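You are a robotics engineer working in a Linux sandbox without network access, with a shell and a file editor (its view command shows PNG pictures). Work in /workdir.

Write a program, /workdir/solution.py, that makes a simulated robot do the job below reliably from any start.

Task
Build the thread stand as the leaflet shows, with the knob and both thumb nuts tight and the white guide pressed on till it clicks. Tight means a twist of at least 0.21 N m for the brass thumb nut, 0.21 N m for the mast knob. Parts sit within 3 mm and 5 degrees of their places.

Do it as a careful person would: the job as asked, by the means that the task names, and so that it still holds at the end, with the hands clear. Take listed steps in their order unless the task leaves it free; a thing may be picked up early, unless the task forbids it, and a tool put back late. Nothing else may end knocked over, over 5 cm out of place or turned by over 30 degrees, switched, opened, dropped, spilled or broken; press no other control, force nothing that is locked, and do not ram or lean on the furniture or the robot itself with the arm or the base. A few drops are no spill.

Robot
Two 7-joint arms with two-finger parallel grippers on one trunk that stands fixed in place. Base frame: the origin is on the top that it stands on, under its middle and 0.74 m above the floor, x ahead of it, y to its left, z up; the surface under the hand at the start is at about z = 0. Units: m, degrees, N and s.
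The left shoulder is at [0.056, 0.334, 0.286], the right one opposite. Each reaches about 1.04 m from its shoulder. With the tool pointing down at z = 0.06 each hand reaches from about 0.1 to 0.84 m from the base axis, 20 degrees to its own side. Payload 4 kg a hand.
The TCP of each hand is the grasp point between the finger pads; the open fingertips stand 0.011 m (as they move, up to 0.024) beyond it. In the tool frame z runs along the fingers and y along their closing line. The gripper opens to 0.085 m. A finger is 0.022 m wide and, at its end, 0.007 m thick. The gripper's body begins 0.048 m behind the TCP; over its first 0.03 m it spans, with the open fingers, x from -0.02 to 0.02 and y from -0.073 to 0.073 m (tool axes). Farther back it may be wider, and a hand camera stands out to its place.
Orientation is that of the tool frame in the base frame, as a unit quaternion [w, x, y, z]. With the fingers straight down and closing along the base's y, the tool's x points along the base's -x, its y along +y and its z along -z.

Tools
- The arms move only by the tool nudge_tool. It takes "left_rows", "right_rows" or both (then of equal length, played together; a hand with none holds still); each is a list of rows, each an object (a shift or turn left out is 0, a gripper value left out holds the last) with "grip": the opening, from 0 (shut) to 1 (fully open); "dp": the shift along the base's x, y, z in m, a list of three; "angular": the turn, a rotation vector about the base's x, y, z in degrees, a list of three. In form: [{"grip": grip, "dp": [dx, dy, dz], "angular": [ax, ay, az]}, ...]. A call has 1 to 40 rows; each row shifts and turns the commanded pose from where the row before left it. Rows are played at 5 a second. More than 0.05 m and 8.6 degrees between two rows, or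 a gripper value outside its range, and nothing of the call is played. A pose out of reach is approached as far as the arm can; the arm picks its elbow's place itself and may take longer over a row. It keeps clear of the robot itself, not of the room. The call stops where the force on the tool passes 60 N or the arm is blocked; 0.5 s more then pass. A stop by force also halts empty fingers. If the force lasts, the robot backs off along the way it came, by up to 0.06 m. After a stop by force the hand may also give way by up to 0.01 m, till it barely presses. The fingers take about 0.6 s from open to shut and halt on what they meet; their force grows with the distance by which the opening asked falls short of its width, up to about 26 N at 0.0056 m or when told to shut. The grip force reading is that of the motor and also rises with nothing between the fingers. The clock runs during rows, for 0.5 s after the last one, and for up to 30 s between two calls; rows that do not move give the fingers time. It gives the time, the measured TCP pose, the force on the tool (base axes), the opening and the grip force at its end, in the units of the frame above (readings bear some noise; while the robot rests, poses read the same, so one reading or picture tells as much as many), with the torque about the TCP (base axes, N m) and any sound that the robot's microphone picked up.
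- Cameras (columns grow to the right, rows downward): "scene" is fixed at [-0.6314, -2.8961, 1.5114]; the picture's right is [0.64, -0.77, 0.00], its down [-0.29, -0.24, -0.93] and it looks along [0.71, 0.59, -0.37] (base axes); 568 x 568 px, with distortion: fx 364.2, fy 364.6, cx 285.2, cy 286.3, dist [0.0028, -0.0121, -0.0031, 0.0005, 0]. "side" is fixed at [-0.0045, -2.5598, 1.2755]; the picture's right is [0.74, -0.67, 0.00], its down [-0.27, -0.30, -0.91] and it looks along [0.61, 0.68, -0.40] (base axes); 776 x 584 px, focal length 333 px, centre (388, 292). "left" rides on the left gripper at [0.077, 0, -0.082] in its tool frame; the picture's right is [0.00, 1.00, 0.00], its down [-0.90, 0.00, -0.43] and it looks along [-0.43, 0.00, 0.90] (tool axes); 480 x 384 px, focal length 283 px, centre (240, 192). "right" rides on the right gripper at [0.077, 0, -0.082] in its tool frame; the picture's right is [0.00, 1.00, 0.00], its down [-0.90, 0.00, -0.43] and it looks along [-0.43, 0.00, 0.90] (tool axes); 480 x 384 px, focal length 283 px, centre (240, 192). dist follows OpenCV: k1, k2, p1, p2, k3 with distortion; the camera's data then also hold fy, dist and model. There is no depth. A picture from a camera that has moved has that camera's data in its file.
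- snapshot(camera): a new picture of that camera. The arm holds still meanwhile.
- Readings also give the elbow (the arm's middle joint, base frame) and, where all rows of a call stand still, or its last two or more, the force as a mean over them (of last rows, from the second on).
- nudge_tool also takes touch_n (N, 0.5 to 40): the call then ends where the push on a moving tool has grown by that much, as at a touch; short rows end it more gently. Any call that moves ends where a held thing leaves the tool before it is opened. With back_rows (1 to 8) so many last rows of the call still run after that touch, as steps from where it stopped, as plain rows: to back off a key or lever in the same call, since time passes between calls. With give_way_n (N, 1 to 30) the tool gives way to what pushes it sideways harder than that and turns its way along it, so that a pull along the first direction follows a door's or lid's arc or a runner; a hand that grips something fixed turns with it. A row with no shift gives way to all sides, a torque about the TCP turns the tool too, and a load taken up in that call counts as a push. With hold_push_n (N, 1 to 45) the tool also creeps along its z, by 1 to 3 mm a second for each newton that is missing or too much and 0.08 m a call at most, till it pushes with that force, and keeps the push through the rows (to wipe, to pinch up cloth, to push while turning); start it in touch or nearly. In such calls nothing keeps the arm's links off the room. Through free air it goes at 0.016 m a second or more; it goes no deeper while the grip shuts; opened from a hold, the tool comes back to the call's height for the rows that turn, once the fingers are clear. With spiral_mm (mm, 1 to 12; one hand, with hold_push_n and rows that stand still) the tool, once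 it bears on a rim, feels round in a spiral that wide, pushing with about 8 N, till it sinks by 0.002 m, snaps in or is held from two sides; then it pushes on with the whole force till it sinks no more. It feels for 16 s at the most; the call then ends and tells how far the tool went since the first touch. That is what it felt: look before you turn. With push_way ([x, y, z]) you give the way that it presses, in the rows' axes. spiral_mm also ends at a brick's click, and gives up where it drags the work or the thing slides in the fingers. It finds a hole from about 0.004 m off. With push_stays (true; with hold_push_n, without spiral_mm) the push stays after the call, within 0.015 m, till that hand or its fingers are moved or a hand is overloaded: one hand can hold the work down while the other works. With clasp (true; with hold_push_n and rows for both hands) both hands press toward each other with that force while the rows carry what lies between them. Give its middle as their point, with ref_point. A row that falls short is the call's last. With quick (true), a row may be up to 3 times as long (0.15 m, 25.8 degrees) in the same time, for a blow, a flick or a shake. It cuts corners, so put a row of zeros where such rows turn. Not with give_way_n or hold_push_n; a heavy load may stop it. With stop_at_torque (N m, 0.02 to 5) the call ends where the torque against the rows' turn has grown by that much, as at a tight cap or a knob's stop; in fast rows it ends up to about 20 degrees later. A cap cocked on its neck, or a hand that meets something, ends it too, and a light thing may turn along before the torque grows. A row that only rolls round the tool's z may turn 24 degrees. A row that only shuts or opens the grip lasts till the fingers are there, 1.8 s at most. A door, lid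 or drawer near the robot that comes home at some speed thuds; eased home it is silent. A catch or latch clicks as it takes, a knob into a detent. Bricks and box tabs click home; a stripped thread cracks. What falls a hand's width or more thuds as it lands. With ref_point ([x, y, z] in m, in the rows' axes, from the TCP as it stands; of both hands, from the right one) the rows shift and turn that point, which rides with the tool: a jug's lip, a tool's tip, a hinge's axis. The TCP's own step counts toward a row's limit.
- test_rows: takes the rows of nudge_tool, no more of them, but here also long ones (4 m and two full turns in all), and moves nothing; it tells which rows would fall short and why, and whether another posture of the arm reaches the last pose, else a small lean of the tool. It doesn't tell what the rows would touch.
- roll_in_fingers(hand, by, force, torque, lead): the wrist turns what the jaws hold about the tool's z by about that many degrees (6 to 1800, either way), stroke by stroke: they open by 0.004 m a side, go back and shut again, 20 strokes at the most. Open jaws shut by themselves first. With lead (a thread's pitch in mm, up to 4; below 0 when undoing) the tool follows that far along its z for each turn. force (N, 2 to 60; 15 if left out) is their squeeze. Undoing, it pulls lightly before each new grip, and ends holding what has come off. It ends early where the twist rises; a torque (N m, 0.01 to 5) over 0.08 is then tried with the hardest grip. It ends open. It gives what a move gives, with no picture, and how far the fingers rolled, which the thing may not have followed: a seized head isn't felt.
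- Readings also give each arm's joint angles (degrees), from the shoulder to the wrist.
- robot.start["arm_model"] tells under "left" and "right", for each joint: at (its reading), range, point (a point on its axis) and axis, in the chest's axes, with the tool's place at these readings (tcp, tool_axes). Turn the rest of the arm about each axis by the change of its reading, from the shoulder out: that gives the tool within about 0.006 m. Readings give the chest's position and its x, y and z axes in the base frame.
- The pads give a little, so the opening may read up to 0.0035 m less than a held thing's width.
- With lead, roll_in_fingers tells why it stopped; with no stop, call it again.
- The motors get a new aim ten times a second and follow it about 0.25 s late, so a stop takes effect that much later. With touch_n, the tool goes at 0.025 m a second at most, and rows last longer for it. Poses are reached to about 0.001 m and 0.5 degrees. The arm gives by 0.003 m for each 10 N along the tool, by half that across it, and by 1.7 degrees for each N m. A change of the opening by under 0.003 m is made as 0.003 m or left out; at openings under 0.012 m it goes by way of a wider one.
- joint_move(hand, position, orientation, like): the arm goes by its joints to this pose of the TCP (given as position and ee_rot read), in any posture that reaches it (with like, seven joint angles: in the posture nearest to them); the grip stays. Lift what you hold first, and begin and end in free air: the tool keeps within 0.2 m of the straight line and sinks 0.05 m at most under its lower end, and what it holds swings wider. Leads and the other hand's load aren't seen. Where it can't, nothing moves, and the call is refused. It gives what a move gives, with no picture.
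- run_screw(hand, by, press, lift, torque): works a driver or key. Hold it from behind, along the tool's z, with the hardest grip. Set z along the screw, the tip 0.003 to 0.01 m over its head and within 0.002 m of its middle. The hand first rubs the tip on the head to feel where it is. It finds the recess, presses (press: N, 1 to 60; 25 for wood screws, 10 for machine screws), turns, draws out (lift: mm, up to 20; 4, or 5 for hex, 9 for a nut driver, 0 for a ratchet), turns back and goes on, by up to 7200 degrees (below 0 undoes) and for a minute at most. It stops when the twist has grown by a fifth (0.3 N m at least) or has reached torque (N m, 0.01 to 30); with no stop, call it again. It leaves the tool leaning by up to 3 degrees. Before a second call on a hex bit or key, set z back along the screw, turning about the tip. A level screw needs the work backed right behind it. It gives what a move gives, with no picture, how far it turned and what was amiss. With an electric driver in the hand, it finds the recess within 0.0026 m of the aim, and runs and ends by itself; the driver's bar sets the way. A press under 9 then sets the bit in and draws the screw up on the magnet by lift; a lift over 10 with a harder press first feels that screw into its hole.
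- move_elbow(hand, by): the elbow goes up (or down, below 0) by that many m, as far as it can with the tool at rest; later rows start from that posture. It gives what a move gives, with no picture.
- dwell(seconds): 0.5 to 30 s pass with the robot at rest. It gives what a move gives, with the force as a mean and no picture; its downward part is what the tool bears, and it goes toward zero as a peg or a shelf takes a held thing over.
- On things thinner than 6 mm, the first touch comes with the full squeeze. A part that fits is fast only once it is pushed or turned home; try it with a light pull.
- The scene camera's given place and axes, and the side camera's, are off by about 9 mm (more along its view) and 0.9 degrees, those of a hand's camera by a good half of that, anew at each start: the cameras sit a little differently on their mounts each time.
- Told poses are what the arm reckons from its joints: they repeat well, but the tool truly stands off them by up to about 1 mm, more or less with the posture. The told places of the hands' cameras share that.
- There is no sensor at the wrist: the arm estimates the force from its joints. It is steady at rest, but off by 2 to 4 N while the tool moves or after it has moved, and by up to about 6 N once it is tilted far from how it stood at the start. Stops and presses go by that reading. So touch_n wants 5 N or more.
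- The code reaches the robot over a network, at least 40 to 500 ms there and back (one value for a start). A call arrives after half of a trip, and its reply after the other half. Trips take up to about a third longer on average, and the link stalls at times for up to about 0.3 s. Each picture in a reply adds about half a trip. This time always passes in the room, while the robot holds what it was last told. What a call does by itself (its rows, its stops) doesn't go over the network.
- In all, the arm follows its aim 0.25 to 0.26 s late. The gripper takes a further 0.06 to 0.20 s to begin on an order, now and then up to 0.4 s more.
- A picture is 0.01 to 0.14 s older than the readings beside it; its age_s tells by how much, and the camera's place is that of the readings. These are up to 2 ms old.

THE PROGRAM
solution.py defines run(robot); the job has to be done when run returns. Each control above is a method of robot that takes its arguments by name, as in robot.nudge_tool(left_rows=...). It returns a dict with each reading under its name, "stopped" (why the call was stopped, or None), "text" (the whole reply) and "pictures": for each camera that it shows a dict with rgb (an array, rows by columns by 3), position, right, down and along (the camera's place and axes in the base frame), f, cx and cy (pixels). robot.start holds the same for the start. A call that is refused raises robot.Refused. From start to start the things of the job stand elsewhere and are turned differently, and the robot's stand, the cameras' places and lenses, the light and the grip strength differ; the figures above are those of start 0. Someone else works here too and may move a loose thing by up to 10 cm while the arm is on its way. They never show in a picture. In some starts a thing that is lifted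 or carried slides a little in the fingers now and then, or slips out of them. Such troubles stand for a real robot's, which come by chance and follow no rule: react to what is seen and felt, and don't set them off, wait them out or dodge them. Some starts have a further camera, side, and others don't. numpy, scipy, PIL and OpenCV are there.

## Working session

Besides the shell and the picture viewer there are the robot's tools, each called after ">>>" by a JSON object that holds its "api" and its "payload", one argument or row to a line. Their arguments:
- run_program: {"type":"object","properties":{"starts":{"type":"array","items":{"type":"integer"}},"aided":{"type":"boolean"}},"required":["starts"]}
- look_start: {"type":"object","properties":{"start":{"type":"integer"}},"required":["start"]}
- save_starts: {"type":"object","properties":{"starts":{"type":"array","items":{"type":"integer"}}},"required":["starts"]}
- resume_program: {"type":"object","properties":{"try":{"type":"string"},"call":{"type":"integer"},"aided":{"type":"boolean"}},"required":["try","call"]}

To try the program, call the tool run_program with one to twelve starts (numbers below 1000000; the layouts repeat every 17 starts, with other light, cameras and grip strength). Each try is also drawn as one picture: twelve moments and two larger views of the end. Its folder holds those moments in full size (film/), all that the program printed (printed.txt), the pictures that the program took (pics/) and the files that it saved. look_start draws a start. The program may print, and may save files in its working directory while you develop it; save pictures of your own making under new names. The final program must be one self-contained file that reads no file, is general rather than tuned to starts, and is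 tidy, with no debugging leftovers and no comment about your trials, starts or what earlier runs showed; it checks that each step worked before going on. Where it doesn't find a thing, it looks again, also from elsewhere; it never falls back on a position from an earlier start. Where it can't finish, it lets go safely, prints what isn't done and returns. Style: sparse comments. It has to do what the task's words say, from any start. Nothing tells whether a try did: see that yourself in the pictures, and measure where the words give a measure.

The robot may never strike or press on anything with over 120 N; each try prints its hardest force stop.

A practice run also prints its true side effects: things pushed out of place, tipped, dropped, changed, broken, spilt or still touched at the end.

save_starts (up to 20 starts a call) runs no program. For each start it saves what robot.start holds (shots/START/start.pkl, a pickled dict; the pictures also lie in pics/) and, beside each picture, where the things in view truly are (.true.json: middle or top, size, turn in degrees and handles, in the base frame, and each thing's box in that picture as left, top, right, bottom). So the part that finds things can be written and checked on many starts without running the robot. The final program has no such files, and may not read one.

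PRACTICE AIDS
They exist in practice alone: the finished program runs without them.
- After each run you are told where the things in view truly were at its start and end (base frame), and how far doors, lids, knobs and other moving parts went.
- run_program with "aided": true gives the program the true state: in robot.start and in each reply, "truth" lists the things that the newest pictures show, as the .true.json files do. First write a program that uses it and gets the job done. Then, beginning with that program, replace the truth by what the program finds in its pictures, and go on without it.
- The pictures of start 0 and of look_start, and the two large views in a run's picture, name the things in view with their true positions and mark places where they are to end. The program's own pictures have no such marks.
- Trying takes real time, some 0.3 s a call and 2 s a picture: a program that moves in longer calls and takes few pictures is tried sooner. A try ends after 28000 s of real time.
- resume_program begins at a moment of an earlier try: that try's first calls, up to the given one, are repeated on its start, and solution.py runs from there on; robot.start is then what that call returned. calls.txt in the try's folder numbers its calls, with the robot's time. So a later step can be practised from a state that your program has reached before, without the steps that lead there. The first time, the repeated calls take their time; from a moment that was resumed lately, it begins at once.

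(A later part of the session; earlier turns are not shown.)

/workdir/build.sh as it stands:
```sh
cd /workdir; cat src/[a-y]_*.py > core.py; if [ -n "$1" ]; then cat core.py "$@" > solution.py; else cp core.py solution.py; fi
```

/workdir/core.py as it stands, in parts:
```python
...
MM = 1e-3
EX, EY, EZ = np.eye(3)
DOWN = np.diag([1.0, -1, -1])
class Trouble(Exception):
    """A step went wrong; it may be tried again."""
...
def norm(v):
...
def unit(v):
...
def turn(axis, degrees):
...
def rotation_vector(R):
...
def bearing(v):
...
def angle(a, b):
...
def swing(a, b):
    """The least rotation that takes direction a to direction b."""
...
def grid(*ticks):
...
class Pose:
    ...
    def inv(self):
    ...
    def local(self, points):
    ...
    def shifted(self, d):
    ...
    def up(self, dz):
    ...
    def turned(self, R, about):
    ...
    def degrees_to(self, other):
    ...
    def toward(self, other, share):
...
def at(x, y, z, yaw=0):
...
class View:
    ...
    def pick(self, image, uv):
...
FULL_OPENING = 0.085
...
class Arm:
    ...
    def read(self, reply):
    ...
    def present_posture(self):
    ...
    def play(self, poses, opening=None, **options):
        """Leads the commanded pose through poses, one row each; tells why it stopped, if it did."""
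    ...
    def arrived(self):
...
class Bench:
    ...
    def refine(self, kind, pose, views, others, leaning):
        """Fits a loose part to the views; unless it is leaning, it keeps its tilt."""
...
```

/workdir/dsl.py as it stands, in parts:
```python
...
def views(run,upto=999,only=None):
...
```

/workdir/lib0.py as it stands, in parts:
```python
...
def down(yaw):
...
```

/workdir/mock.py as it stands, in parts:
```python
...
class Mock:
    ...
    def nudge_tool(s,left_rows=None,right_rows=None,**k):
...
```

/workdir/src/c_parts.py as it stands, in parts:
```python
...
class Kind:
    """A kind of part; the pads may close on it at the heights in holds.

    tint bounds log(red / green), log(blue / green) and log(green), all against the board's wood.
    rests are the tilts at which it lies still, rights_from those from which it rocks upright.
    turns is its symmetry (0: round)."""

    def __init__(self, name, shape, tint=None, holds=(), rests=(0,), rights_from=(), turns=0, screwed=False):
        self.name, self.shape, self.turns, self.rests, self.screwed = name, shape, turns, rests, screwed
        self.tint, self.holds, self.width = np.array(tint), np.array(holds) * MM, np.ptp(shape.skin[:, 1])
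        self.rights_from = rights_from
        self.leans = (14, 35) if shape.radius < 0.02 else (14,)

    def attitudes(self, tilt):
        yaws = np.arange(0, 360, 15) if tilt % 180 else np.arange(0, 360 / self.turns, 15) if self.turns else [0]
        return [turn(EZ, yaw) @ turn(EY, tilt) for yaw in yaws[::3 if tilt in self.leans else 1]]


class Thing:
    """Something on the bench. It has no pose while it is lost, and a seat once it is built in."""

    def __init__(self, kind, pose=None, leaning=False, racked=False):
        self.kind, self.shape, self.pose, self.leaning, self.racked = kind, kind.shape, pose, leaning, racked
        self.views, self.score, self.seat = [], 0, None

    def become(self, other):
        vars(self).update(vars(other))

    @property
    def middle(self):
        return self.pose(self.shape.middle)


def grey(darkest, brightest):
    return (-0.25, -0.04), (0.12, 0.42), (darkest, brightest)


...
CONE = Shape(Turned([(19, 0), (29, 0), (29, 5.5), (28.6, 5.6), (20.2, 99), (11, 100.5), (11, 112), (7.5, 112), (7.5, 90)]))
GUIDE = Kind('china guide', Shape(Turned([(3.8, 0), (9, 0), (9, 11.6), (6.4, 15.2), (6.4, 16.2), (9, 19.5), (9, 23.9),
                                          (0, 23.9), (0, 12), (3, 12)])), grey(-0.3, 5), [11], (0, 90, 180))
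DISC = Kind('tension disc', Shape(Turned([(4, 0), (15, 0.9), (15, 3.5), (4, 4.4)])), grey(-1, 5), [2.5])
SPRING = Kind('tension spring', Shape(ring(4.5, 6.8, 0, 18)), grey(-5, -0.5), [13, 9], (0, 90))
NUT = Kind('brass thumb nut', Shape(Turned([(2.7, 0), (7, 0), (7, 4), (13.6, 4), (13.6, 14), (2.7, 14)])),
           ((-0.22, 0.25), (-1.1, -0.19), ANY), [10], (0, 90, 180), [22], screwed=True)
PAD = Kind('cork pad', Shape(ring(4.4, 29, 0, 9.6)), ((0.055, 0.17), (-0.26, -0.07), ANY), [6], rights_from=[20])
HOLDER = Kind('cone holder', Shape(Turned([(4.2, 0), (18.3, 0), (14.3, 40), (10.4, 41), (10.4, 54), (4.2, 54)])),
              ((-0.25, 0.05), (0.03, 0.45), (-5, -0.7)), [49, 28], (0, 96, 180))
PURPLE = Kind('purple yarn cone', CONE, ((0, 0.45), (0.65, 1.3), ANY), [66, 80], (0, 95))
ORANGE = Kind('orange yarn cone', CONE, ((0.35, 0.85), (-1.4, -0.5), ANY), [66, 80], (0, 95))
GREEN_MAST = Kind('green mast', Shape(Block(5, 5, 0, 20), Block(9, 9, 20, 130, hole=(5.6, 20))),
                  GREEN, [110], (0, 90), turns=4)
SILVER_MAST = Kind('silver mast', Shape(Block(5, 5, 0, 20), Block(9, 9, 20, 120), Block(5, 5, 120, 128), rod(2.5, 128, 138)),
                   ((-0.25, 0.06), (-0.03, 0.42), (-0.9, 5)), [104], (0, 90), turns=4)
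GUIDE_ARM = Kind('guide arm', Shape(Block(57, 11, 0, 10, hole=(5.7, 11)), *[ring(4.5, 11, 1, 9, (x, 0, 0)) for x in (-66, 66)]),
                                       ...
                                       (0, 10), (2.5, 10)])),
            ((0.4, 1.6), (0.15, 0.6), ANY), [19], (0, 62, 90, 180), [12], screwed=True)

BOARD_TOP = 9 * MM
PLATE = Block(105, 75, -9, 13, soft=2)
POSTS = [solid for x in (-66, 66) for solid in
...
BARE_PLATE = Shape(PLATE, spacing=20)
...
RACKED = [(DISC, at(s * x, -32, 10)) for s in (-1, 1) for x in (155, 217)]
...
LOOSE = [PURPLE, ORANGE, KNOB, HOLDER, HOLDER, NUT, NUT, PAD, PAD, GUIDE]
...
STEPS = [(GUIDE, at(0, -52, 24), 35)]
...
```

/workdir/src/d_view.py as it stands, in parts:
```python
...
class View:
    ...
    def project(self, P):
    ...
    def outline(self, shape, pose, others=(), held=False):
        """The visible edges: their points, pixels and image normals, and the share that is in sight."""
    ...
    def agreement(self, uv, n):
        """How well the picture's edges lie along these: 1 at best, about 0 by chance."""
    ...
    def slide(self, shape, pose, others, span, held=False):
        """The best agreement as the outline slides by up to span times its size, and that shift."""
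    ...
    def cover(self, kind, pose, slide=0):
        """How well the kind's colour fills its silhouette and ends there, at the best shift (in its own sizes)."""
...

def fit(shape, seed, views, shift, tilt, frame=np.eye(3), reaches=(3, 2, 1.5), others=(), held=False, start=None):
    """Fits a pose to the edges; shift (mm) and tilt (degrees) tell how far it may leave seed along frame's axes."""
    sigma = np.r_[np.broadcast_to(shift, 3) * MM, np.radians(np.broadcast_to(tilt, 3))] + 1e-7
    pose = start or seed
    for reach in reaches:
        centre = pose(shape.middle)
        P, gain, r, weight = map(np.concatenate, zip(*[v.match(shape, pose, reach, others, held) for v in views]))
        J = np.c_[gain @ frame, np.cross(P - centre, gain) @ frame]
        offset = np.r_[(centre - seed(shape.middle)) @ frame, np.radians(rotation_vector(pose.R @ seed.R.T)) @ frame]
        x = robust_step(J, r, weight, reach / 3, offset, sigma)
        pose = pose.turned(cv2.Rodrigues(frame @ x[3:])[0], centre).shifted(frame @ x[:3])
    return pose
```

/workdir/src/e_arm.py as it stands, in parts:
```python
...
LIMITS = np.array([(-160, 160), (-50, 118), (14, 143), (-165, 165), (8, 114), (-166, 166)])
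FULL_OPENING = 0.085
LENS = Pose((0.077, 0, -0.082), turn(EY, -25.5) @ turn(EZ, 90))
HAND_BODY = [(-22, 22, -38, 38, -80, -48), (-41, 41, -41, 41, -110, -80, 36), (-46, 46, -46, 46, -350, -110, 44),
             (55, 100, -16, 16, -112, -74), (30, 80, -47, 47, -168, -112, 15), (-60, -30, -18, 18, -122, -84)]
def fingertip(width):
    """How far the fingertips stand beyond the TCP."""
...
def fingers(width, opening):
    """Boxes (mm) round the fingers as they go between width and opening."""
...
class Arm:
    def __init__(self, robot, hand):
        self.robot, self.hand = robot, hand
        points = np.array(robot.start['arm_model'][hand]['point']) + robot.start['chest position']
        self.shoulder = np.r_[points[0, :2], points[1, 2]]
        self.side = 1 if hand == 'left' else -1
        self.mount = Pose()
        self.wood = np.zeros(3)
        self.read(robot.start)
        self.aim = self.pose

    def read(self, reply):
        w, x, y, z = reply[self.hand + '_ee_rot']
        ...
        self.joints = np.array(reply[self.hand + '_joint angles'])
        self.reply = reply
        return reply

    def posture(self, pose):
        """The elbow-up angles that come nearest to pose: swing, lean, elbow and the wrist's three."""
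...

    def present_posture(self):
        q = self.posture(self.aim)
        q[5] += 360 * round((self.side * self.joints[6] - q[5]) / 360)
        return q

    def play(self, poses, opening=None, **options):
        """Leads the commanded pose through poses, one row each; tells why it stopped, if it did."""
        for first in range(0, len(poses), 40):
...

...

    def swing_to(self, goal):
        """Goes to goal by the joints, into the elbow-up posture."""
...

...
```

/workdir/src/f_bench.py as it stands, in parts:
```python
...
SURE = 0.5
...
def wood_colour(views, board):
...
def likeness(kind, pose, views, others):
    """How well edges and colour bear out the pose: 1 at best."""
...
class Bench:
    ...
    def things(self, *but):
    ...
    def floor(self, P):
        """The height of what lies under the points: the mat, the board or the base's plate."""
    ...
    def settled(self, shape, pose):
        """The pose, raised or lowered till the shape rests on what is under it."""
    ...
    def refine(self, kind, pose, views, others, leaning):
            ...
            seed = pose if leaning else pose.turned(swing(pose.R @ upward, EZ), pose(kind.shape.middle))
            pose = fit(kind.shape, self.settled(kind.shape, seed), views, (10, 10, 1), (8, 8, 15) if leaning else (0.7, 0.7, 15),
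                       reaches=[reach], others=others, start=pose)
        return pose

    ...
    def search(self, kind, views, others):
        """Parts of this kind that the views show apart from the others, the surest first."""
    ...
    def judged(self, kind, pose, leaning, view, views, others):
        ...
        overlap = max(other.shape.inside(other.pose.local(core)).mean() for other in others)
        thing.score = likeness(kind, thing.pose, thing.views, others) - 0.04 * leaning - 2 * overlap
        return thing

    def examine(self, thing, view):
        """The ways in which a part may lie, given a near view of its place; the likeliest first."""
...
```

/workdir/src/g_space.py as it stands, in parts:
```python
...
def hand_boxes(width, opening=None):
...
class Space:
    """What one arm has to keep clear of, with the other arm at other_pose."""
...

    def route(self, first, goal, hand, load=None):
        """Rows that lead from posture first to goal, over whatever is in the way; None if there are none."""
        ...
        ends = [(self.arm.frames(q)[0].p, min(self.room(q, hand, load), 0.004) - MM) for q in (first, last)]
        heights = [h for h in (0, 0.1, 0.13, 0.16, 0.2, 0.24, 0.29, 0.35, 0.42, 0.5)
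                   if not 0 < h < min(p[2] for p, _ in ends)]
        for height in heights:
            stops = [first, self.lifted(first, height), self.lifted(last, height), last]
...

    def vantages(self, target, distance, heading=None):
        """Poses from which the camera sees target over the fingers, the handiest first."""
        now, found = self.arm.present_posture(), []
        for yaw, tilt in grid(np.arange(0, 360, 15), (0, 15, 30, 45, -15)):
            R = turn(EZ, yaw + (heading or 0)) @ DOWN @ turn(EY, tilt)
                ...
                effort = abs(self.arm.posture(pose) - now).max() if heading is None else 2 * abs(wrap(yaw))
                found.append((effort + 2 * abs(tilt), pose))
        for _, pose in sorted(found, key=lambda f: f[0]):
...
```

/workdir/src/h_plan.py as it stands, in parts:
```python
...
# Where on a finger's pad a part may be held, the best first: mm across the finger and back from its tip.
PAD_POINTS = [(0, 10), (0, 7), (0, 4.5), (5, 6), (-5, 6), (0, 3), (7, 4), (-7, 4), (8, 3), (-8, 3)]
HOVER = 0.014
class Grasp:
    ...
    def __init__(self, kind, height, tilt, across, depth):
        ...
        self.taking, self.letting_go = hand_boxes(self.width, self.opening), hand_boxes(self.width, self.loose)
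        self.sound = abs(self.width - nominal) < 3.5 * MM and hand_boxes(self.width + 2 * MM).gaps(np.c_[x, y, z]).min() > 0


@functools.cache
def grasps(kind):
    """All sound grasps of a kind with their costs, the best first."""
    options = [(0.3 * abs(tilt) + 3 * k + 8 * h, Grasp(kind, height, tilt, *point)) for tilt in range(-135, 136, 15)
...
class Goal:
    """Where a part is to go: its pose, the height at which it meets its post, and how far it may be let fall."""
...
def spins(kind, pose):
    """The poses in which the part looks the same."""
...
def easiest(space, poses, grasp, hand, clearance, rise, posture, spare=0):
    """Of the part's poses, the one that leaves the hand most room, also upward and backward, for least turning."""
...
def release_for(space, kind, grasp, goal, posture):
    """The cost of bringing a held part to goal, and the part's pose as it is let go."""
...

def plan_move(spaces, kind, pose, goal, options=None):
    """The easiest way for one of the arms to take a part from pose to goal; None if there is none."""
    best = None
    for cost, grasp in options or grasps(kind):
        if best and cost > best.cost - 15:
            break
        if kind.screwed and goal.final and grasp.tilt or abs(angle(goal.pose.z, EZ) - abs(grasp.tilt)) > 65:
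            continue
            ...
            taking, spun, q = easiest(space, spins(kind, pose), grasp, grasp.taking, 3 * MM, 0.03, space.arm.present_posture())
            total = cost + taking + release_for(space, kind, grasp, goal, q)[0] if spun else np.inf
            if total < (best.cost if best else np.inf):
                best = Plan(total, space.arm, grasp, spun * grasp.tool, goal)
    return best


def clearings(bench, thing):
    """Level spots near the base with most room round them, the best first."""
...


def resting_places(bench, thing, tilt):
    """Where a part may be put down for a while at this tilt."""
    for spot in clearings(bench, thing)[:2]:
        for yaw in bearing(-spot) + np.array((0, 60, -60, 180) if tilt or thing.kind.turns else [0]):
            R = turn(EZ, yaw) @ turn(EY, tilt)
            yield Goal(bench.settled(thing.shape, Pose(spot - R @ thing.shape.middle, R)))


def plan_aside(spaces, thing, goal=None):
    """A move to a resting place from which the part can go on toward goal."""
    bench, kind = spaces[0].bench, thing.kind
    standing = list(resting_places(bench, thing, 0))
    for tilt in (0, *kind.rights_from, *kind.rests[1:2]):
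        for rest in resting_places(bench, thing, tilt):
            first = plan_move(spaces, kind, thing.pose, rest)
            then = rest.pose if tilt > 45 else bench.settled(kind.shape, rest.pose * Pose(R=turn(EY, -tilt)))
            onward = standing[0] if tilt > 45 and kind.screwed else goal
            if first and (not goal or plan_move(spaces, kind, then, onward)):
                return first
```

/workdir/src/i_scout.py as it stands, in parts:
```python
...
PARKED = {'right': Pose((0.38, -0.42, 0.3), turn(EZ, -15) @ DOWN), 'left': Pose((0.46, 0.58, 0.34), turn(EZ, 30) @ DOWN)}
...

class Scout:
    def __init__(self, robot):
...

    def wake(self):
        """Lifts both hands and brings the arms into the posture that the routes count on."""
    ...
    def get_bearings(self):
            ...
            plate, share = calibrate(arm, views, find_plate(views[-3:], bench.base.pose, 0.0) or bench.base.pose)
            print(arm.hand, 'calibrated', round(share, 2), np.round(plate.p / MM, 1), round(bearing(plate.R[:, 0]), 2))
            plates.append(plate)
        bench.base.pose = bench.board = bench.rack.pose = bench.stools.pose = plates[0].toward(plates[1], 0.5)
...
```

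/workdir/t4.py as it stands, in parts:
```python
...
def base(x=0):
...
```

View /workdir/v.png

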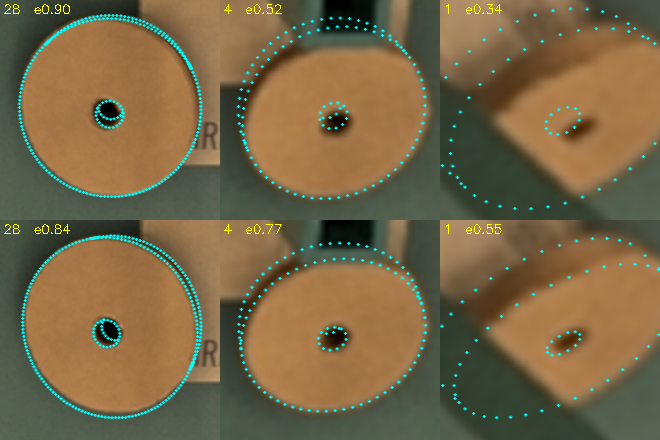

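```bash
cd /workdir && export OMP_NUM_THREADS=1 && python3 - <<'E'
def sub(p,a,b,n=1):
    s=open(p).read(); assert s.count(a)>=1,(p,a); open(p,'w').write(s.replace(a,b) if n==0 else s.replace(a,b,n))
# kinds: explicit attitudes for putting aside
p='src/c_parts.py'
sub(p,'''    rests are the tilts at which it lies still, rights_from those from which it rocks upright.
    turns is its symmetry (0: round)."""

    def __init__(self, name, shape, tint=None, holds=(), rests=(0,), rights_from=(), turns=0, screwed=False):''',
'''    rests are the tilts at which it lies still, asides those at which it may be put down (from a small
    one it rocks upright). turns is its symmetry (0: round)."""

    def __init__(self, name, shape, tint=None, holds=(), rests=(0,), asides=(0,), turns=0, screwed=False):''')
sub(p,"        self.rights_from = rights_from\n        self.leans = (14, 35)","        self.asides, self.leans = asides, (14, 35)")
sub(p,"[11], (0, 90, 180))","[11], (0, 90, 180), (0, 90))")
sub(p,"[13, 9], (0, 90))","[13, 9], (0, 90), (0, 90))")
sub(p,"(0, 90, 180), [22], screwed","(0, 90, 180), (0, 22, 90), screwed")
sub(p,"rights_from=[20]","asides=(0, 20)")
sub(p,"(0, 96, 180))","(0, 96, 180), (0, 96))")
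sub(p,"[66, 80], (0, 95))","[66, 80], (0, 95), (0, 95))",0)
sub(p,"[110], (0, 90), turns=4","[110], [90], [90], turns=4")
sub(p,"[104], (0, 90), turns=4","[104], [90], [90], turns=4")
sub(p,"(0, 62, 90, 180), [12], screwed","(0, 62, 90, 180), (0, 12, 62), screwed")
p='src/f_bench.py'
sub(p,'''views, (10, 10, 1), (8, 8, 15) if leaning else (0.7, 0.7, 15),
                       reaches''','''views, (10, 10, 2 if leaning else 1),
                       (8, 8, 15) if leaning else (0.7, 0.7, 15), reaches''')
sub(p,'''        thing.score = likeness(kind, thing.pose, thing.views, others) - 0.04 * leaning - 2 * overlap
''','''        toppling = not leaning and thing.pose(kind.shape.hull)[:, 2].min() > self.floor(thing.middle) + 5 * MM
        thing.score = likeness(kind, thing.pose, thing.views, others) - 0.03 * leaning - 0.08 * toppling - 2 * overlap
''')
p='src/d_view.py'
sub(p,'''def fit(shape, seed, views, shift, tilt, frame=np.eye(3), reaches=(3, 2, 1.5), others=(), held=False, start=None):
    """Fits a pose to the edges; shift (mm) and tilt (degrees) tell how far it may leave seed along frame's axes."""''',
'''def fit(shape, seed, views, shift, tilt, frame=np.eye(3), reaches=(3, 2, 1.5), others=(), held=False, start=None):
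    """Fits a pose to the edges; shift (mm) and tilt (degrees) tell how far it may leave seed along frame's axes."""
    pivot = seed.local(views[0].tool.p) if held else shape.middle''')
sub(p,"        centre = pose(shape.middle)\n","        centre = pose(pivot)\n")
sub(p,"(centre - seed(shape.middle)) @ frame","(centre - seed(pivot)) @ frame")
s=open(p).read()
s+='''

def fit_held(shape, hold, view):
    """How a held part sits in the tool's frame; it may have slid or swung between the pads."""
    tool, seeds = view.tool, []
    slides = grid(np.arange(-9, 10), [0], np.arange(-9, 13)) * MM
    for pitch in range(-20, 21, 4):
        swung = hold.turned(turn(EY, pitch), np.zeros(3))
        P, _, n, _ = view.outline(shape, tool * swung, held=True)
        scores = view.agreement(view.project(P[::2] + (slides @ tool.R.T)[:, None]), n[::2])
        scores -= 8 * norm(slides) + 0.004 * abs(pitch)
        seeds.append((scores.max(), swung.shifted(slides[scores.argmax()])))
    fits = []
    for doubt, seed in ((0, hold), (0.1, max(seeds, key=lambda s: s[0])[1])):
        pose = fit(shape, tool * seed, [view], (1, 0.2, 0.7), (0.4, 2, 0.4), tool.R, held=True)
        fits.append((view.agreement(*view.outline(shape, pose, held=True)[1:3]) - doubt, tool.inv() * pose))
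    return max(fits, key=lambda f: f[0])[1]
'''
open(p,'w').write(s)
p='src/g_space.py'
sub(p,'''    def route(self, first, goal, hand, load=None):''','''    def route(self, first, goal, hand, load=None, lowest=0):''')
sub(p,'''        heights = [h for h in (0, 0.1, 0.13, 0.16, 0.2, 0.24, 0.29, 0.35, 0.42, 0.5)
                   if not 0 < h < min(p[2] for p, _ in ends)]
        for height in heights:''','''        lowest = max(lowest, min(p[2] for p, _ in ends))
        for height in [lowest] + [h for h in (0.1, 0.13, 0.16, 0.2, 0.24, 0.29, 0.35, 0.42, 0.5) if h > lowest]:''')
sub(p,'''    def vantages(self, target, distance, heading=None):''','''    def vantages(self, target, distance, heading=None, slant=0):''')
sub(p,"(0, 15, 30, 45, -15)):","(0, 15, 30, 45, -15, -30)):")
sub(p,"effort + 2 * abs(tilt), pose","effort + 2 * abs(tilt - slant), pose")
p='src/h_plan.py'
s=open(p).read()
s=s[:s.index('def clearings')]+'''def resting_places(bench, thing, tilt):
    """Level places with room round them where a part may be put down at this tilt, the best first."""
    shape, board = thing.shape, bench.board
    cells = grid(np.arange(-40, 41), np.arange(-30, 21), [0])
    points = np.vstack([t.pose(t.shape.skin[::9]) for t in bench.things(thing)])
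    room = np.array([(norm((points - p)[:, :2]) - 0.4 * points[:, 2]).min() for p in board(cells / 100)]).reshape(81, 51)
    cells = grid(np.arange(-30, 31, 2), np.arange(-22, 11, 2), [0])
    spots, options = board(cells / 100), []
    handy = -0.25 * abs(norm(spots[:, :2]) - 0.5).clip(0.1) - 0.05 * norm(spots - bench.base.pose.p)
    for yaw in np.arange(0, 360, 45) if tilt or thing.kind.turns else [0]:
        R = board.R @ turn(EZ, yaw) @ turn(EY, tilt)
        foot = np.unique(np.round((shape.skin - shape.middle) @ R.T @ board.R * [100, 100, 0]), axis=0).astype(int)
        under = cells[:, None] + foot
        level = np.ptp(bench.floor(board((under + np.sign(foot)) / 100)), axis=1) == 0
        free = room[(under[..., 0] + 40).clip(0, 80), (under[..., 1] + 30).clip(0, 50)].min(1)
        merit = np.where(level & (free > 0.008), free.clip(max=0.04) + handy - 0.01 * unit(spots) @ R[:, 2], -1)
        for _ in range(2):
            k = merit.argmax()
            options += [(merit[k], Pose(spots[k] - R @ shape.middle, R))] * bool(merit[k] > -1)
            merit[norm(spots - spots[k]) < 0.08] = -1
    return [Goal(bench.settled(shape, pose)) for _, pose in sorted(options, key=lambda option: -option[0])[:8]]


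def plan_aside(spaces, thing, goal=None, options=None):
    """A move to a resting place from which the part can go on toward goal."""
    bench, kind = spaces[0].bench, thing.kind
    for tilt in kind.asides:
        for rest in resting_places(bench, thing, tilt):
            first = plan_move(spaces, kind, thing.pose, rest, options)
            then = rest.pose if tilt > 45 else bench.settled(kind.shape, rest.pose * Pose(R=turn(EY, -tilt)))
            onward = [goal] if tilt < 45 or not kind.screwed else resting_places(bench, thing, 0)[:1]
            if first and (not goal or any(plan_move(spaces, kind, then, g) for g in onward)):
                return first
'''
s=s.replace('''            total = cost + taking + release_for(space, kind, grasp, goal, q)[0] if spun else np.inf
''','''            total = cost + taking + release_for(space, kind, grasp, goal, q)[0] if spun else np.inf
            total += 4 * (space is not spaces[0])
''').replace("(8, 3), (-8, 3)]","(8, 3), (-8, 3), (0, 1.4)]")
open(p,'w').write(s)

p='src/i_scout.py'
s=open(p).read()
a=s.index('class Scout'); b=s.index('    def wake')
s=s[:a]+'''class Load:
    """A part in a hand; hold is its pose in the tool's frame."""

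    def __init__(self, arm, thing, grasp):
        self.arm, self.thing, self.grasp, self.hold, self.width = arm, thing, grasp, grasp.tool.inv(), arm.width

    def slipped(self):
        return self.arm.width < self.width - max(5 * MM, 0.3 * self.width)


class Scout:
    def __init__(self, robot):
        self.robot, self.bench = robot, Bench()
        self.arms = {hand: Arm(robot, hand) for hand in PARKED}
        self.views, self.load = [], None

    def other(self, arm):
        return self.arms['left' if arm.hand == 'right' else 'right']

    def space(self, arm, *but):
        other = self.other(arm)
        return Space(self.bench, arm, other, PARKED[other.hand], self.load and self.load.thing, *but)

    def travel(self, arm, goal, opening=None):
        """Moves through free air; long ways lead over the top of any cone, wherever it may stand."""
        other = self.other(arm)
        if goal is not PARKED[arm.hand] and norm(other.aim.p - PARKED[other.hand].p) > 0.02:
            self.travel(other, PARKED[other.hand])
        hand, load, hang = hand_boxes(*sorted((arm.width, opening or arm.width))), None, 0.025
        if self.load and self.load.arm is arm:
            load = self.load.hold, self.load.thing.shape.bounds
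            hang = max(hang, -(self.load.hold(self.load.thing.shape.hull) @ goal.R[2]).min())
        lowest = (CONE.height + 0.02 + hang) * (norm((goal.p - arm.aim.p)[:2]) > 0.12)
        rows = self.space(arm).route(arm.present_posture(), goal, hand, load, lowest)
        if rows is None:
            raise Trouble(f'no free way for the {arm.hand} hand')
        stopped = arm.play(rows, opening)
        if stopped or not arm.arrived():
            arm.aim = arm.pose
            raise Trouble(f'the {arm.hand} hand fell short: {stopped}')

    def look(self, arm):
        if self.load:
            self.load.thing.pose = self.load.arm.pose * self.load.hold
        self.views = self.views[-19:] + [arm.look()]
        return self.views[-1]

    def look_at(self, arm, target, distance, heading=None, slant=0):
        for pose in itertools.islice(self.space(arm).vantages(target, distance, heading, slant), 3):
            try:
                self.travel(arm, pose, FULL_OPENING)
                return self.look(arm)
            except Trouble as trouble:
                print(trouble)

'''+s[b:]
s=s.replace('''            print(arm.hand, 'calibrated', round(share, 2), np.round(plate.p / MM, 1), round(bearing(plate.R[:, 0]), 2))
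''','''            arm.wood = wood_colour(views, plate)
''')
open(p,'w').write(s)
E
cat > src/j_keep.py <<'E'


# ---------------------------------------------------------------- keeping track of the parts

class Keeper(Scout):
    def arm_for(self, point):
        return self.arms['left' if self.bench.board.local(point)[0] > -0.05 else 'right']

    def take_stock(self):
        bench = self.bench
        bench.parts = [Thing(kind, bench.board * place, racked=True) for kind, place in RACKED]
        bench.parts += [Thing(kind) for kind in LOOSE]
        hints = [hint for kind in dict.fromkeys(LOOSE) for hint in self.recognise(kind, self.views)]
        for thing in bench.parts:
            if not thing.pose:
                self.seek(thing, hints)

    def recognise(self, kind, views):
        """Gives the lost parts of a kind the places where the views show one; returns the unsure finds."""
        kin, hints = [t for t in self.bench.parts if t.kind is kind], []
        for found in self.bench.search(kind, views, self.bench.things()):
            lost = [t for t in kin if not t.pose]
            if lost and all(norm(found.middle - t.middle) > 0.8 * kind.width for t in kin + hints if t.pose):
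                if found.score > SURE:
                    lost[0].become(found)
                elif found.score > 0.25:
                    hints.append(found)
        return hints

    def seek(self, thing, hints=()):
        """Looks for a lost part: where it seemed to be, round its last place, then all over the bench."""
        board, kind = self.bench.board, thing.kind
        looks = [(hint.middle, 0.22, None) for hint in hints if hint.kind is kind][:3]
        if thing.last_place is not None:
            looks += [(thing.last_place * [1, 1, 0], 0.33, side) for side in (-45, 135)]
        looks += [(board([u, v, 0]), 0.36, side) for side in (-45, 135, 45)
                  for u in (-0.42, -0.15, 0.1, 0.35) for v in (0.09, -0.15)]
        tried = []
        while looks and not thing.pose:
            target, distance, heading = looks.pop(0)
            arm = self.arm_for(target)
            view = self.look_at(arm, target, distance, heading) or self.look_at(self.other(arm), target, distance, heading)
            for hint in self.recognise(kind, [view])[:2] if view and distance > 0.25 else ():
                if all(norm(hint.middle - place) > 0.02 for place in tried):
                    tried.append(hint.middle)
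                    looks.insert(0, (hint.middle, 0.22, None))
            if view and distance < 0.25:
                self.recognise(kind, [view])
        if not thing.pose:
            raise Trouble(f'the {kind.name} is not to be found')

    def watch(self, view, *but):
        """Notices loose parts that have been moved; tells whether any has."""
        bench, moved = self.bench, False
        for thing in bench.parts:
            if not thing.pose or thing.seat or thing.racked or thing in but:
                continue
            kind, others = thing.kind, bench.things(thing)
            if (view.outline(kind.shape, thing.pose, others)[3] > 0.7 and view.cover(kind, thing.pose, 0.2)[0] < 0.2
                    and view.slide(kind.shape, thing.pose, others, 0.15)[0] < 0.4):
                thing.lose()
                moved = True
            for found in bench.search(kind, [view], bench.things())[:1] if thing.pose and kind.shape is CONE else ():
                if found.score > SURE:
                    thing.become(found)
                    moved = True
        for kind in {thing.kind for thing in bench.parts if not thing.pose}:
            self.recognise(kind, [view])
        return moved

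    def check(self, thing, view):
        """Brings a part's pose up to date from a near view; tells whether the view leaves no doubt."""
        kind, others = thing.kind, self.bench.things(thing)
        if thing.racked:
            pose = fit(kind.shape, thing.pose, [view], (1.5, 1.5, 0.3), (0.7, 0.7, 2), others=others)
            if likeness(kind, pose, [view], others) > 0.3:
                thing.pose = pose
                return True
        fits = self.bench.examine(thing, view)
        if fits[0].score < SURE - 0.05:
            thing.lose()
            self.recognise(kind, [view])
            return False
        moved = norm(fits[0].middle - thing.middle) > 0.012
        thing.become(fits[0])
        rivals = [f for f in fits if f.score > thing.score - 0.08 and angle(f.pose.z, thing.pose.z) > 7]
        return not (moved or rivals or thing.leaning)

    def inspect(self, thing):
        """Makes sure of how a part lies and of what is round it; returns the arm that looked."""
        heading, slant, sure = None, 0, False
        for _ in range(5):
            if not thing.pose:
                self.seek(thing)
                heading, slant = None, 0
            arm, place = self.arm_for(thing.middle), thing.middle
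            look = place, 0.18 + np.ptp(thing.pose(thing.shape.hull), axis=0).max() / 2, heading, slant
            view = self.look_at(arm, *look) or self.look_at(self.other(arm), *look)
            if not view:
                raise Trouble(f'no view of the {thing.kind.name}')
            self.watch(view, thing)
            sure = self.check(thing, view) or slant and thing.pose and norm(thing.middle - place) < 8 * MM
            for cone in [t for t in self.bench.parts if t.shape is CONE and not t.pose and t is not thing]:
                self.seek(cone)
            if sure:
                return view.arm
            heading, slant = bearing(view.tool.R[:, 1]) + 90 - 90 * np.sign(view.arm.present_posture()[5]), -15
        raise Trouble(f'the {thing.kind.name} is not to be made out')
E
python3 - <<'E'
p='/workdir/src/c_parts.py'; s=open(p).read()
s=s.replace('''        self.views, self.score, self.seat = [], 0, None

    def become(self, other):
        vars(self).update(vars(other))
''','''        self.views, self.score, self.seat, self.last_place = [], 0, None, None

    def become(self, other):
        vars(self).update(vars(other))

    def lose(self):
        self.last_place, self.pose, self.seat, self.racked = self.middle, None, None, False
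''')
open(p,'w').write(s)
E
```

```text
(no output)
```

```bash
cd /workdir && cat exp2.py | head -50; cut -c1-230 runs/006_start0/printed.txt | head -30
```

```text
def run(robot):
    b=B(robot); h='right'
    r=b.call('nudge_tool',right_rows=[{}]*5,hold_push_n=6); rep(b,h,'push',r)
    for k in range(2):
        r=b.call('nudge_tool',right_rows=[{'angular':[0,0,-20]}]*3,hold_push_n=6,stop_at_torque=.3); rep(b,h,'turn',r)
    for k in range(5):
        r=b.call('roll_in_fingers',hand=h,by=720,lead=1,torque=.3,force=20); rep(b,h,'roll',r)
        print([l for l in r['text'].split('\n') if not l.startswith(('left','right_','chest','t:'))])
        tr(b,['brass thumb nut','tension spring','thread stand base'])
        b.snap(h,f'r_roll{k}')
        if 'twist' in r['text']: break
    leave(b,h,.045,'nut')
    b.move(h,uv(0,-52,150),down(135),grip=0)
    exact(b,h,uv(0,-52,64+24),down(135))
    rep(b,h,'press6',shift(b,h,-.02*Z,step=.003,touch_n=6))
    for f in (12,20,28,36,44):
        r=b.call('nudge_tool',right_rows=[{}]*8,hold_push_n=f); rep(b,h,f'hold{f}',r)
        if 'click' in r['text']: break
    leave(b,h,0,'press'); tr(b,['china guide'])
push           t=140.6 uvz=[-66.1 -52.   92.7] F=[-1.5, -0.5, 5.8] T=[-0.27, -0.05, 0.01] w=0.0273 ff=26.4 {}
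turn           t=142.8 uvz=[-66.2 -52.1  92.5] F=[-1.4, -1.1, 6.6] T=[-0.03, -0.01, -0.02] w=0.0273 ff=25.9 {}
turn           t=145.0 uvz=[-66.2 -52.2  92.3] F=[-1.9, -0.9, 4.7] T=[-0.19, -0.09, -0.01] w=0.0273 ff=25.8 {}
roll           t=212.3 uvz=[-65.8 -52.6  91.3] F=[-0.4, 1.0, 0.3] T=[-0.31, -0.03, -0.1] w=0.0416 ff=0.1 {'fingers rolled': 720.0, 'strokes': 6}
['fingers rolled: 720.0', 'strokes: 6']
       tension spring [-67. -52.  51.] 0 [0.042, 0.06]
roll           t=271.5 uvz=[-65.9 -52.7  90.3] F=[0.0, 0.7, -0.1] T=[-0.28, 0.12, -0.03] w=0.0416 ff=0.0 {'fingers rolled': 720.0, 'strokes': 6}
['fingers rolled: 720.0', 'strokes: 6']
       tension spring [-67. -52.  51.] 0 [0.042, 0.06]
roll           t=341.4 uvz=[-66.2 -52.5  88.5] F=[-0.7, -0.2, -1.4] T=[-0.23, -0.02, -0.31] w=0.0416 ff=0.0 {'fingers rolled': 696.0, 'strokes': 8}
['fingers rolled: 696.0', 'strokes: 8']
       tension spring [-67. -52.  51.] 0 [0.042, 0.06]
roll           t=408.4 uvz=[-66.6 -52.3  88.9] F=[0.8, 1.1, -0.8] T=[-0.18, 0.4, -0.17] w=0.0411 ff=0.1 {'fingers rolled': 461.0, 'strokes': 8}
['fingers rolled: 461.0', 'strokes: 8']
       tension spring [-67. -52.  51.] 0 [0.042, 0.06]
roll           t=478.2 uvz=[-65.4 -52.1  88.6] F=[-1.6, 0.3, 0.2] T=[-0.01, -0.11, 0.05] w=0.0429 ff=0.0 {'fingers rolled': 520.0, 'strokes': 7}
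['fingers rolled: 520.0', 'strokes: 7']
       tension spring [-67. -52.  51.] 0 [0.042, 0.06]
nut open       t=479.8 uvz=[-65.4 -52.1  88.5] F=[-1.5, 0.3, 0.2] T=[-0.01, -0.1, 0.05] w=0.0455 ff=0.0 {}
press6         t=487.1 uvz=[  0.8 -52.3  81.8] F=[-0.8, -0.5, 0.7] T=[-0.08, 0.11, -0.12] w=0.0 ff=15.8 {'stop': 'stopped in row 5  the force on the tool changed by as much as '}
hold12         t=489.3 uvz=[  1.  -52.1  81.5] F=[-3.2, -2.1, 12.4] T=[-0.15, 0.14, -0.08] w=0.0 ff=15.9 {}
hold20         t=491.5 uvz=[  0.8 -52.1  80.4] F=[-5.9, -4.1, 19.7] T=[-0.24, 0.15, -0.09] w=0.0 ff=16.3 {'heard': 'snap'}
hold28         t=493.7 uvz=[  1.  -52.2  80.3] F=[-9.0, -6.8, 28.5] T=[-0.33, 0.22, -0.09] w=0.0 ff=16.1 {}
hold36         t=495.9 uvz=[  1.1 -52.2  80.3] F=[-12.1, -9.7, 37.2] T=[-0.35, 0.31, -0.11] w=0.0 ff=16.3 {}
hold44         t=498.1 uvz=[  1.2 -52.2  80.3] F=[-14.2, -11.4, 42.9] T=[-0.42, 0.36, -0.1] w=0.0 ff=15.7 {}
press open     t=498.9 uvz=[  1.4 -52.2  80.3] F=[-14.1, -11.3, 43.3] T=[-0.42, 0.38, -0.1] w=0.0 ff=16.7 {}
       china guide [  0. -52.  45.] 0 [0.033, 0.057]
```

```bash
cd /workdir && export OMP_NUM_THREADS=1
python3 - <<'E'
def sub(p,a,b,n=1):
    s=open(p).read(); assert s.count(a)>=1,(p,a); open(p,'w').write(s.replace(a,b) if n==0 else s.replace(a,b,n))
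p='src/e_arm.py'
s=open(p).read()
a=s.index('    def play('); b=s.index('    def swing_to')
s=s[:a]+'''    def play(self, poses, opening=None, then=None, **options):
        """Leads the commanded pose through poses, one row each; tells why it stopped, if it did.

        The fingers go to opening in the first row, and to then in the last."""
        rows = [{'dp': (b.p - a.p).tolist(), 'angular': rotation_vector(b.R @ a.R.T).tolist()}
                for a, b in zip([self.aim, *poses], poses)]
        for row, width in ((rows[0], opening), (rows[-1], then)):
            if width is not None:
                row['grip'] = float(min(1, width / FULL_OPENING))
        for first in range(0, len(rows), 40):
            stopped = self.read(self.robot.nudge_tool(**{self.hand + '_rows': rows[first:first + 40]}, **options))['stopped']
            if stopped:
                self.aim = self.pose
                return stopped
        self.aim = self.pose.up(-GIVE * self.force[2]) if 'hold_push_n' in options else poses[-1]

    def line(self, goal, step=0.04, degrees=8, **options):
        count = int(max(norm(goal.p - self.aim.p) / step, self.aim.degrees_to(goal) / degrees)) + 1
        return self.play([self.aim.toward(goal, (k + 1) / count) for k in range(count)], **options)

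    def grip(self, opening):
        self.play([self.aim], opening)

    def push(self, newtons, rows=6, **options):
        self.play([self.aim] * rows, hold_push_n=newtons, push_way=[0, 0, -1], **options)

    def rolls(self, degrees, step=23.5):
        count = int(abs(degrees) / step) + 1
        return [self.aim * at(0, 0, 0, degrees * (k + 1) / count) for k in range(count)]

    def reckon(self):
        """In free air the commanded pose is near the measured one; tells by how much it was thought to differ."""
        off = norm(self.pose.p - self.aim.p) + self.pose.degrees_to(self.aim) * 2 * MM
        self.aim = self.aim.toward(self.pose, 0.3 if off < 2.5 * MM else 1)
        return off

'''+s[b:]
s=s.replace("FULL_OPENING = 0.085\n","FULL_OPENING = 0.085\nGIVE = 0.3 * MM  # per newton along the tool\n")
s=s.replace("        self.wood = np.zeros(3)\n","        self.wood = np.zeros(3)\n        self.heard = ''\n")
s=s.replace("        self.reply = reply\n        return reply\n","        self.heard += str(reply.get('heard') or '')\n        self.reply = reply\n        return reply\n")
s=s.replace('''    def present_posture(self):
        q = self.posture(self.aim)
        q[5] += 360 * round((self.side * self.joints[6] - q[5]) / 360)
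''','''    @property
    def roll(self):
        return self.side * self.joints[6]

    def present_posture(self):
        q = self.posture(self.aim)
        q[5] += 360 * round((self.roll - q[5]) / 360)
''')
open(p,'w').write(s)
sub('src/i_scout.py','''        if stopped or not arm.arrived():
            arm.aim = arm.pose
''','''        if arm.reckon() > 8 * MM or stopped:
''')
sub('src/j_keep.py',"np.sign(view.arm.present_posture()[5])","np.sign(view.arm.roll)")
sub('src/h_plan.py','''        self.sound =''','''        self.mishaps = 0
        self.sound =''')
sub('src/h_plan.py','''def plan_move(spaces, kind, pose, goal, options=None):''','''def plan_move(spaces, kind, pose, goal):''')
sub('src/h_plan.py','''    for cost, grasp in options or grasps(kind):
        if best and cost > best.cost - 15:
            break
''','''    for cost, grasp in grasps(kind):
        if best and cost > best.cost - 15:
            break
        cost += 10 * grasp.mishaps
''')
sub('src/h_plan.py',"def plan_aside(spaces, thing, goal=None, options=None):","def plan_aside(spaces, thing, goal=None):")
sub('src/h_plan.py',"thing.pose, rest, options)","thing.pose, rest)")
sub('src/h_plan.py','''        self.mishaps = 0
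''','''        self.mishaps = 0
''')
sub('src/h_plan.py','''

@functools.cache''','''
    def moved_to(self, tool):
        grasp = copy.copy(self)
        grasp.tool = tool
        return grasp


@functools.cache''')
E
cat > src/k_handle.py <<'E'


# ---------------------------------------------------------------- taking and putting

class Handler(Keeper):
    def plan(self, thing, goal, arm, *but):
        spaces = [self.space(a, thing, *but) for a in (arm, self.other(arm))]
        return goal and plan_move(spaces, thing.kind, thing.pose, goal) or plan_aside(spaces, thing, goal)

    def fetch(self, thing, goal):
        """Takes up a part on its way to goal, or else the part that is in its way; tells where that goes next."""
        arm = self.inspect(thing)
        plan = self.plan(thing, goal, arm)
        if plan:
            self.take(thing, plan)
            return plan.goal
        near = [t for t in self.bench.parts if t.pose and not t.seat and t is not thing and norm(t.middle - thing.middle) < 0.22]
        for other in sorted(near, key=lambda t: norm((t.middle - thing.middle)[:2]) - t.middle[2])[:4] if goal else ():
            if self.plan(thing, goal, arm, other) and self.plan(other, None, arm):
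                return self.fetch(other, None)
        raise Trouble(f'there is no way to take the {thing.kind.name}')

    def pinpoint(self, thing, view):
        """A part's pose from just before the fingers."""
        kind, others = thing.kind, self.bench.things(thing)
        views = [view] + [v for v in thing.views[:2] if v.arm is view.arm or thing.leaning]
        if thing.racked:
            pose = fit(kind.shape, thing.pose, views, (1.5, 1.5, 0.5), (0.7, 0.7, 2), others=others)
        else:
            pose = self.bench.refine(kind, thing.pose, views, others, thing.leaning)
        if norm(pose(kind.shape.middle) - thing.middle) > 5 * MM or likeness(kind, pose, [view], others) < 0.3:
            raise Trouble(f'the {kind.name} is not where it was')
        return pose

    def take(self, thing, plan):
        arm, grasp = plan.arm, plan.grasp
        grasp.mishaps += 1
        self.travel(arm, plan.standoff, grasp.opening)
        view = self.look(arm)
        if self.watch(view, thing):
            raise Trouble('something has been moved')
        pose = self.pinpoint(thing, view)
        pick, thing.pose = pose * thing.pose.inv() * plan.pick, pose
        arm.play([pick.shifted(-back * pick.z) for back in np.linspace(grasp.back - 4 * MM, 0, 12)], touch_n=9)
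        if norm(arm.pose.p - pick.p) > 3.5 * MM:
            self.withdraw(arm, grasp.back)
            raise Trouble(f'the fingers met something by the {thing.kind.name}')
        arm.grip(0)
        if not -6 * MM < arm.width - grasp.width < 3 * MM:
            self.withdraw(arm, grasp.back, grasp.opening)
            raise Trouble(f'the grip on the {thing.kind.name} is amiss')
        self.load = Load(arm, thing, grasp)
        self.load.hold = self.load.hold.shifted(arm.pose.local(pick.p) * [1, 0, 1])
        thing.racked, thing.seat = False, None
        if arm.line(arm.aim.up(0.03), 0.01) or self.load.slipped():
            raise Trouble(f'the {thing.kind.name} did not come up')
        grasp.mishaps -= 1

    def withdraw(self, arm, back, opening=None):
        if opening:
            arm.grip(opening)
        arm.line(arm.aim.shifted(-back * arm.aim.z), 0.015)
        arm.reckon()

    def let_go(self, pose):
        """Opens the fingers on a part that is then to lie at pose, and looks at it from a little way back."""
        load, self.load = self.load, None
        load.thing.pose, load.thing.leaning, load.thing.views = pose, False, []
        self.withdraw(load.arm, load.grasp.back, load.grasp.loose)
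        return self.look(load.arm)

    def hover(self, goal):
        """Brings the load over goal and sees how it sits in the hand; returns the view and the part's pose for letting go."""
        load = self.load
        arm, kind = load.arm, load.thing.kind
        for _ in range(3):
            hold = load.hold
            _, pose = release_for(self.space(arm), kind, load.grasp.moved_to(hold.inv()), goal, arm.present_posture())
            if not pose:
                break
            self.travel(arm, pose.up(goal.pose.p[2] + goal.rise + HOVER - pose.p[2]) * hold.inv())
            view = self.look(arm)
            if load.slipped():
                break
            load.hold = fit_held(kind.shape, hold, view)
            load.thing.pose = arm.pose * load.hold
            if norm(load.hold.inv().p - hold.inv().p) < 3 * MM and load.hold.degrees_to(hold) < 4:
                return view, pose
        raise Trouble(f'the {kind.name} cannot be put down as it is held')

    def lower(self, tool, left):
        """Lowers the tool till it is at that pose or meets something, most gently with that far left to go."""
        arm = self.load.arm
        heights = [arm.aim.p[2] - tool.p[2] - MM]
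        while heights[-1] > 0:
            heights.append(max(0, heights[-1] - (1.5 if abs(heights[-1] - left) < 6 * MM else 4) * MM))
        arm.play([tool.up(h) for h in heights], touch_n=7)
        if self.load.slipped():
            raise Trouble(f'the {self.load.thing.kind.name} slipped out')
        return arm.pose.p[2] - tool.p[2]

    def set_down(self, goal):
        thing = self.load.thing
        view, pose = self.hover(goal)
        if self.watch(view, thing):
            raise Trouble('something has been moved')
        self.lower(pose * self.load.hold.inv(), 0)
        if angle(pose.z, EZ) < 45:
            pose = self.bench.settled(thing.shape, pose.turned(swing(pose.z, EZ), pose.p))
        self.check(thing, self.let_go(pose))

    def recover(self):
        """Frees the hands after a trouble: what one still holds is put down."""
        load = self.load
        for attempt in range(3):
            if not self.load or load.slipped():
                break
            try:
                load.arm.line(load.arm.aim.up(0.02), 0.01)
                load.arm.reckon()
                grasp, space = load.grasp.moved_to(load.hold.inv()), self.space(load.arm)
                goals = (goal for tilt in load.thing.kind.asides for goal in resting_places(self.bench, load.thing, tilt)
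                         if release_for(space, load.thing.kind, grasp, goal, load.arm.present_posture())[1])
                for goal in itertools.islice(goals, attempt, attempt + 1):
                    self.set_down(goal)
            except Trouble as trouble:
                print(trouble)
        if self.load:
            if not load.slipped():
                load.arm.line(Pose([*load.arm.aim.p[:2], 0.03], load.arm.aim.R), 0.005, touch_n=6)
            load.thing.pose, self.load = load.arm.pose * load.hold, None
            load.thing.lose()
            self.withdraw(load.arm, 0.03, load.grasp.opening)
E
cat > src/l_build.py <<'E'


# ---------------------------------------------------------------- building

class Builder(Handler):
    def __init__(self, robot):
        super().__init__(robot)
        self.built = []

    def goal_for(self, place, entry):
        return Goal(self.bench.base.pose * place, BOARD_TOP + entry * MM)

    def true_place(self, view, goal):
        """The shift from where goal is thought to be to where this view shows it."""
        bench = self.bench
        plate = fit(BARE_PLATE, bench.base.pose, [view], (1, 1, 0.5), (0.05, 0.05, 0.2), others=bench.things(bench.base))
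        top = goal.pose.up(goal.rise).p
        shift = plate(bench.base.pose.local(top)) - top
        for mast in [t for t in self.built if t.kind.turns == 4 and t.pose][-1:]:
            seed = mast.pose.shifted(shift)
            seen = fit(mast.shape, seed, [view], (0.7, 0.7, 0.5), (0.5, 0.5, 1), others=bench.things(mast))
            shift = seen(mast.pose.local(top)) - top
        return shift * [1, 1, 0]

    def insert(self, goal):
        """Puts the load on its post or into its socket; a nut or knob comes to rest on its thread."""
        load = self.load
        arm, kind = load.arm, load.thing.kind
        for _ in range(3):
            view, pose = self.hover(goal)
            pose = pose.shifted(self.true_place(view, goal))
            depth = goal.pose.p[2] + goal.rise - pose.p[2]
            tool = pose * load.hold.inv()
            left = self.lower(tool, depth)
            if left > 3 * MM and not kind.screwed:
                arm.push(10, spiral_mm=4)
                left = arm.pose.p[2] - tool.p[2]
            if self.screw_on(left - depth) if kind.screwed else left < max(3 * MM, depth - 0.012):
                return
            arm.line(tool.up(depth + HOVER), 0.005)
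            arm.reckon()
        raise Trouble(f'the {kind.name} does not go on')

    def roll_range(self):
        """How far the wrist can roll either way with the fingers loose."""
        arm = self.load.arm
        space, q, ends = self.space(arm), arm.present_posture(), []
        for sign in (-1, 1):
            end = arm.roll
            while sign * end < LIMITS[5, 1] and space.room(q + [0, 0, 0, 0, 0, end + 10 * sign - arm.roll],
                                                           self.load.grasp.letting_go) > 2 * MM:
                end += 10 * sign
            ends.append(np.clip(end, *LIMITS[5]))
        return ends

    def screw_on(self, height):
        """Turns the load, which bears on its stud at this height over the tip, till it is tight."""
        load = self.load
        arm = load.arm
        if abs(height) > 5 * MM:
            return False
        low, high = self.roll_range()
        arm.push(5, 4)
        arm.play(arm.rolls(high - arm.roll, 15), hold_push_n=5, stop_at_torque=0.3)
        arm.line(arm.pose)
        turned = firm = stalls = slow = 0
        while firm < 2 and stalls < 4:
            if turned > 3600 or load.slipped():
                raise Trouble(f'the {load.thing.kind.name} does not get tight')
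            back = arm.rolls(min(0, high - 50 - arm.roll) if slow else low - arm.roll)
            arm.play([arm.aim, *back, back[-1].up(-PITCH * (not slow)), back[-1].up(-PITCH * (not slow))], load.grasp.loose, 0)
            start = arm.roll
            stopped = arm.play(arm.rolls(45, 3) if slow else arm.rolls(high - start), stop_at_torque=0.35 if slow else 0.27)
            turned += arm.roll - start
            firm += bool(slow and stopped)
            stalls = stalls if slow else stalls + 1 if stopped and arm.roll - start < 70 else 0
            slow = bool(stopped)
        return True

    def press(self, thing):
        """Presses the guide down with the shut fingertips till it clicks."""
        grasp = grasps(GUIDE)[0][1].moved_to(Pose((0, 0, GUIDE.shape.height + fingertip(0) + 8 * MM), DOWN))
        for arm in sorted(self.arms.values(), key=lambda a: norm(a.pose.p - thing.middle)):
            _, pose, _ = easiest(self.space(arm), spins(GUIDE, thing.pose), grasp, hand_boxes(0), 3 * MM, 0.03, arm.present_posture())
            if pose:
                self.travel(arm, (pose * grasp.tool).up(0.02), 0)
                arm.line(pose * grasp.tool)
                for newtons in (6, 22, 32, 44):
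                    if not self.clicked():
                        arm.push(newtons, 8)
                self.withdraw(arm, 0.04)
                break
        if not self.clicked():
            raise Trouble('the guide has not clicked')

    def clicked(self):
        return any(sound in arm.heard for arm in self.arms.values() for sound in ('snap', 'click'))

    def seated(self, thing, view, goal):
        """Whether the view shows the part down on its place."""
        others, best = self.bench.things(thing), (0, 0)
        for rise in np.arange(0, goal.rise + 2 * MM, 1.5 * MM):
            pose = fit(thing.shape, goal.pose.up(rise), [view], (1, 1, 0.7), (1, 1, 1), others=others, reaches=(2, 1.5))
            best = max(best, (likeness(thing.kind, pose, [view], others) - 0.1 * (rise > 2.5 * MM), pose.p[2] - goal.pose.p[2]))
        return best

    def build_in(self, kind, place, entry):
        goal = self.goal_for(place, entry)
        for _ in range(10):
            free = [t for t in self.bench.parts if t.kind is kind and not t.seat]
            thing = min(free, key=lambda t: norm(t.middle - goal.pose.p) if t.pose else 9)
            try:
                step = self.fetch(thing, goal)
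                if step is not goal:
                    self.set_down(step)
                    continue
                self.insert(goal)
                self.seated(thing, self.let_go(goal.pose), goal)
                if kind is GUIDE:
                    self.press(thing)
                thing.seat = place
                self.built.append(thing)
                return
            except Trouble as trouble:
                print(trouble)
                self.recover()
        raise Trouble(f'the {kind.name} could not be fitted')

    def build(self):
        for step in STEPS[len(self.built):]:
            self.build_in(*step)

    def clear_off(self):
        for arm in self.arms.values():
            try:
                self.travel(arm, PARKED[arm.hand], FULL_OPENING)
            except Trouble:
                self.withdraw(arm, 0.1)


def run(robot):
    builder = Builder(robot)
    try:
        builder.get_bearings()
        builder.take_stock()
        builder.build()
        print('The thread stand is built.')
    except Trouble as trouble:
        print(f'Stopped: {trouble}. Not done:', ', '.join(step[0].name for step in STEPS[len(builder.built):]))
    builder.clear_off()
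E
python3 - <<'E'
p='/workdir/src/c_parts.py'; s=open(p).read()
s=s.replace("BOARD_TOP = 9 * MM\n","PITCH = 0.9 * MM  # what a nut or the knob sinks in one stroke of the wrist\nBOARD_TOP = 9 * MM\n")
open(p,'w').write(s)
E
sh build.sh && python3 -c "import core"
```

```text
(no output)
```

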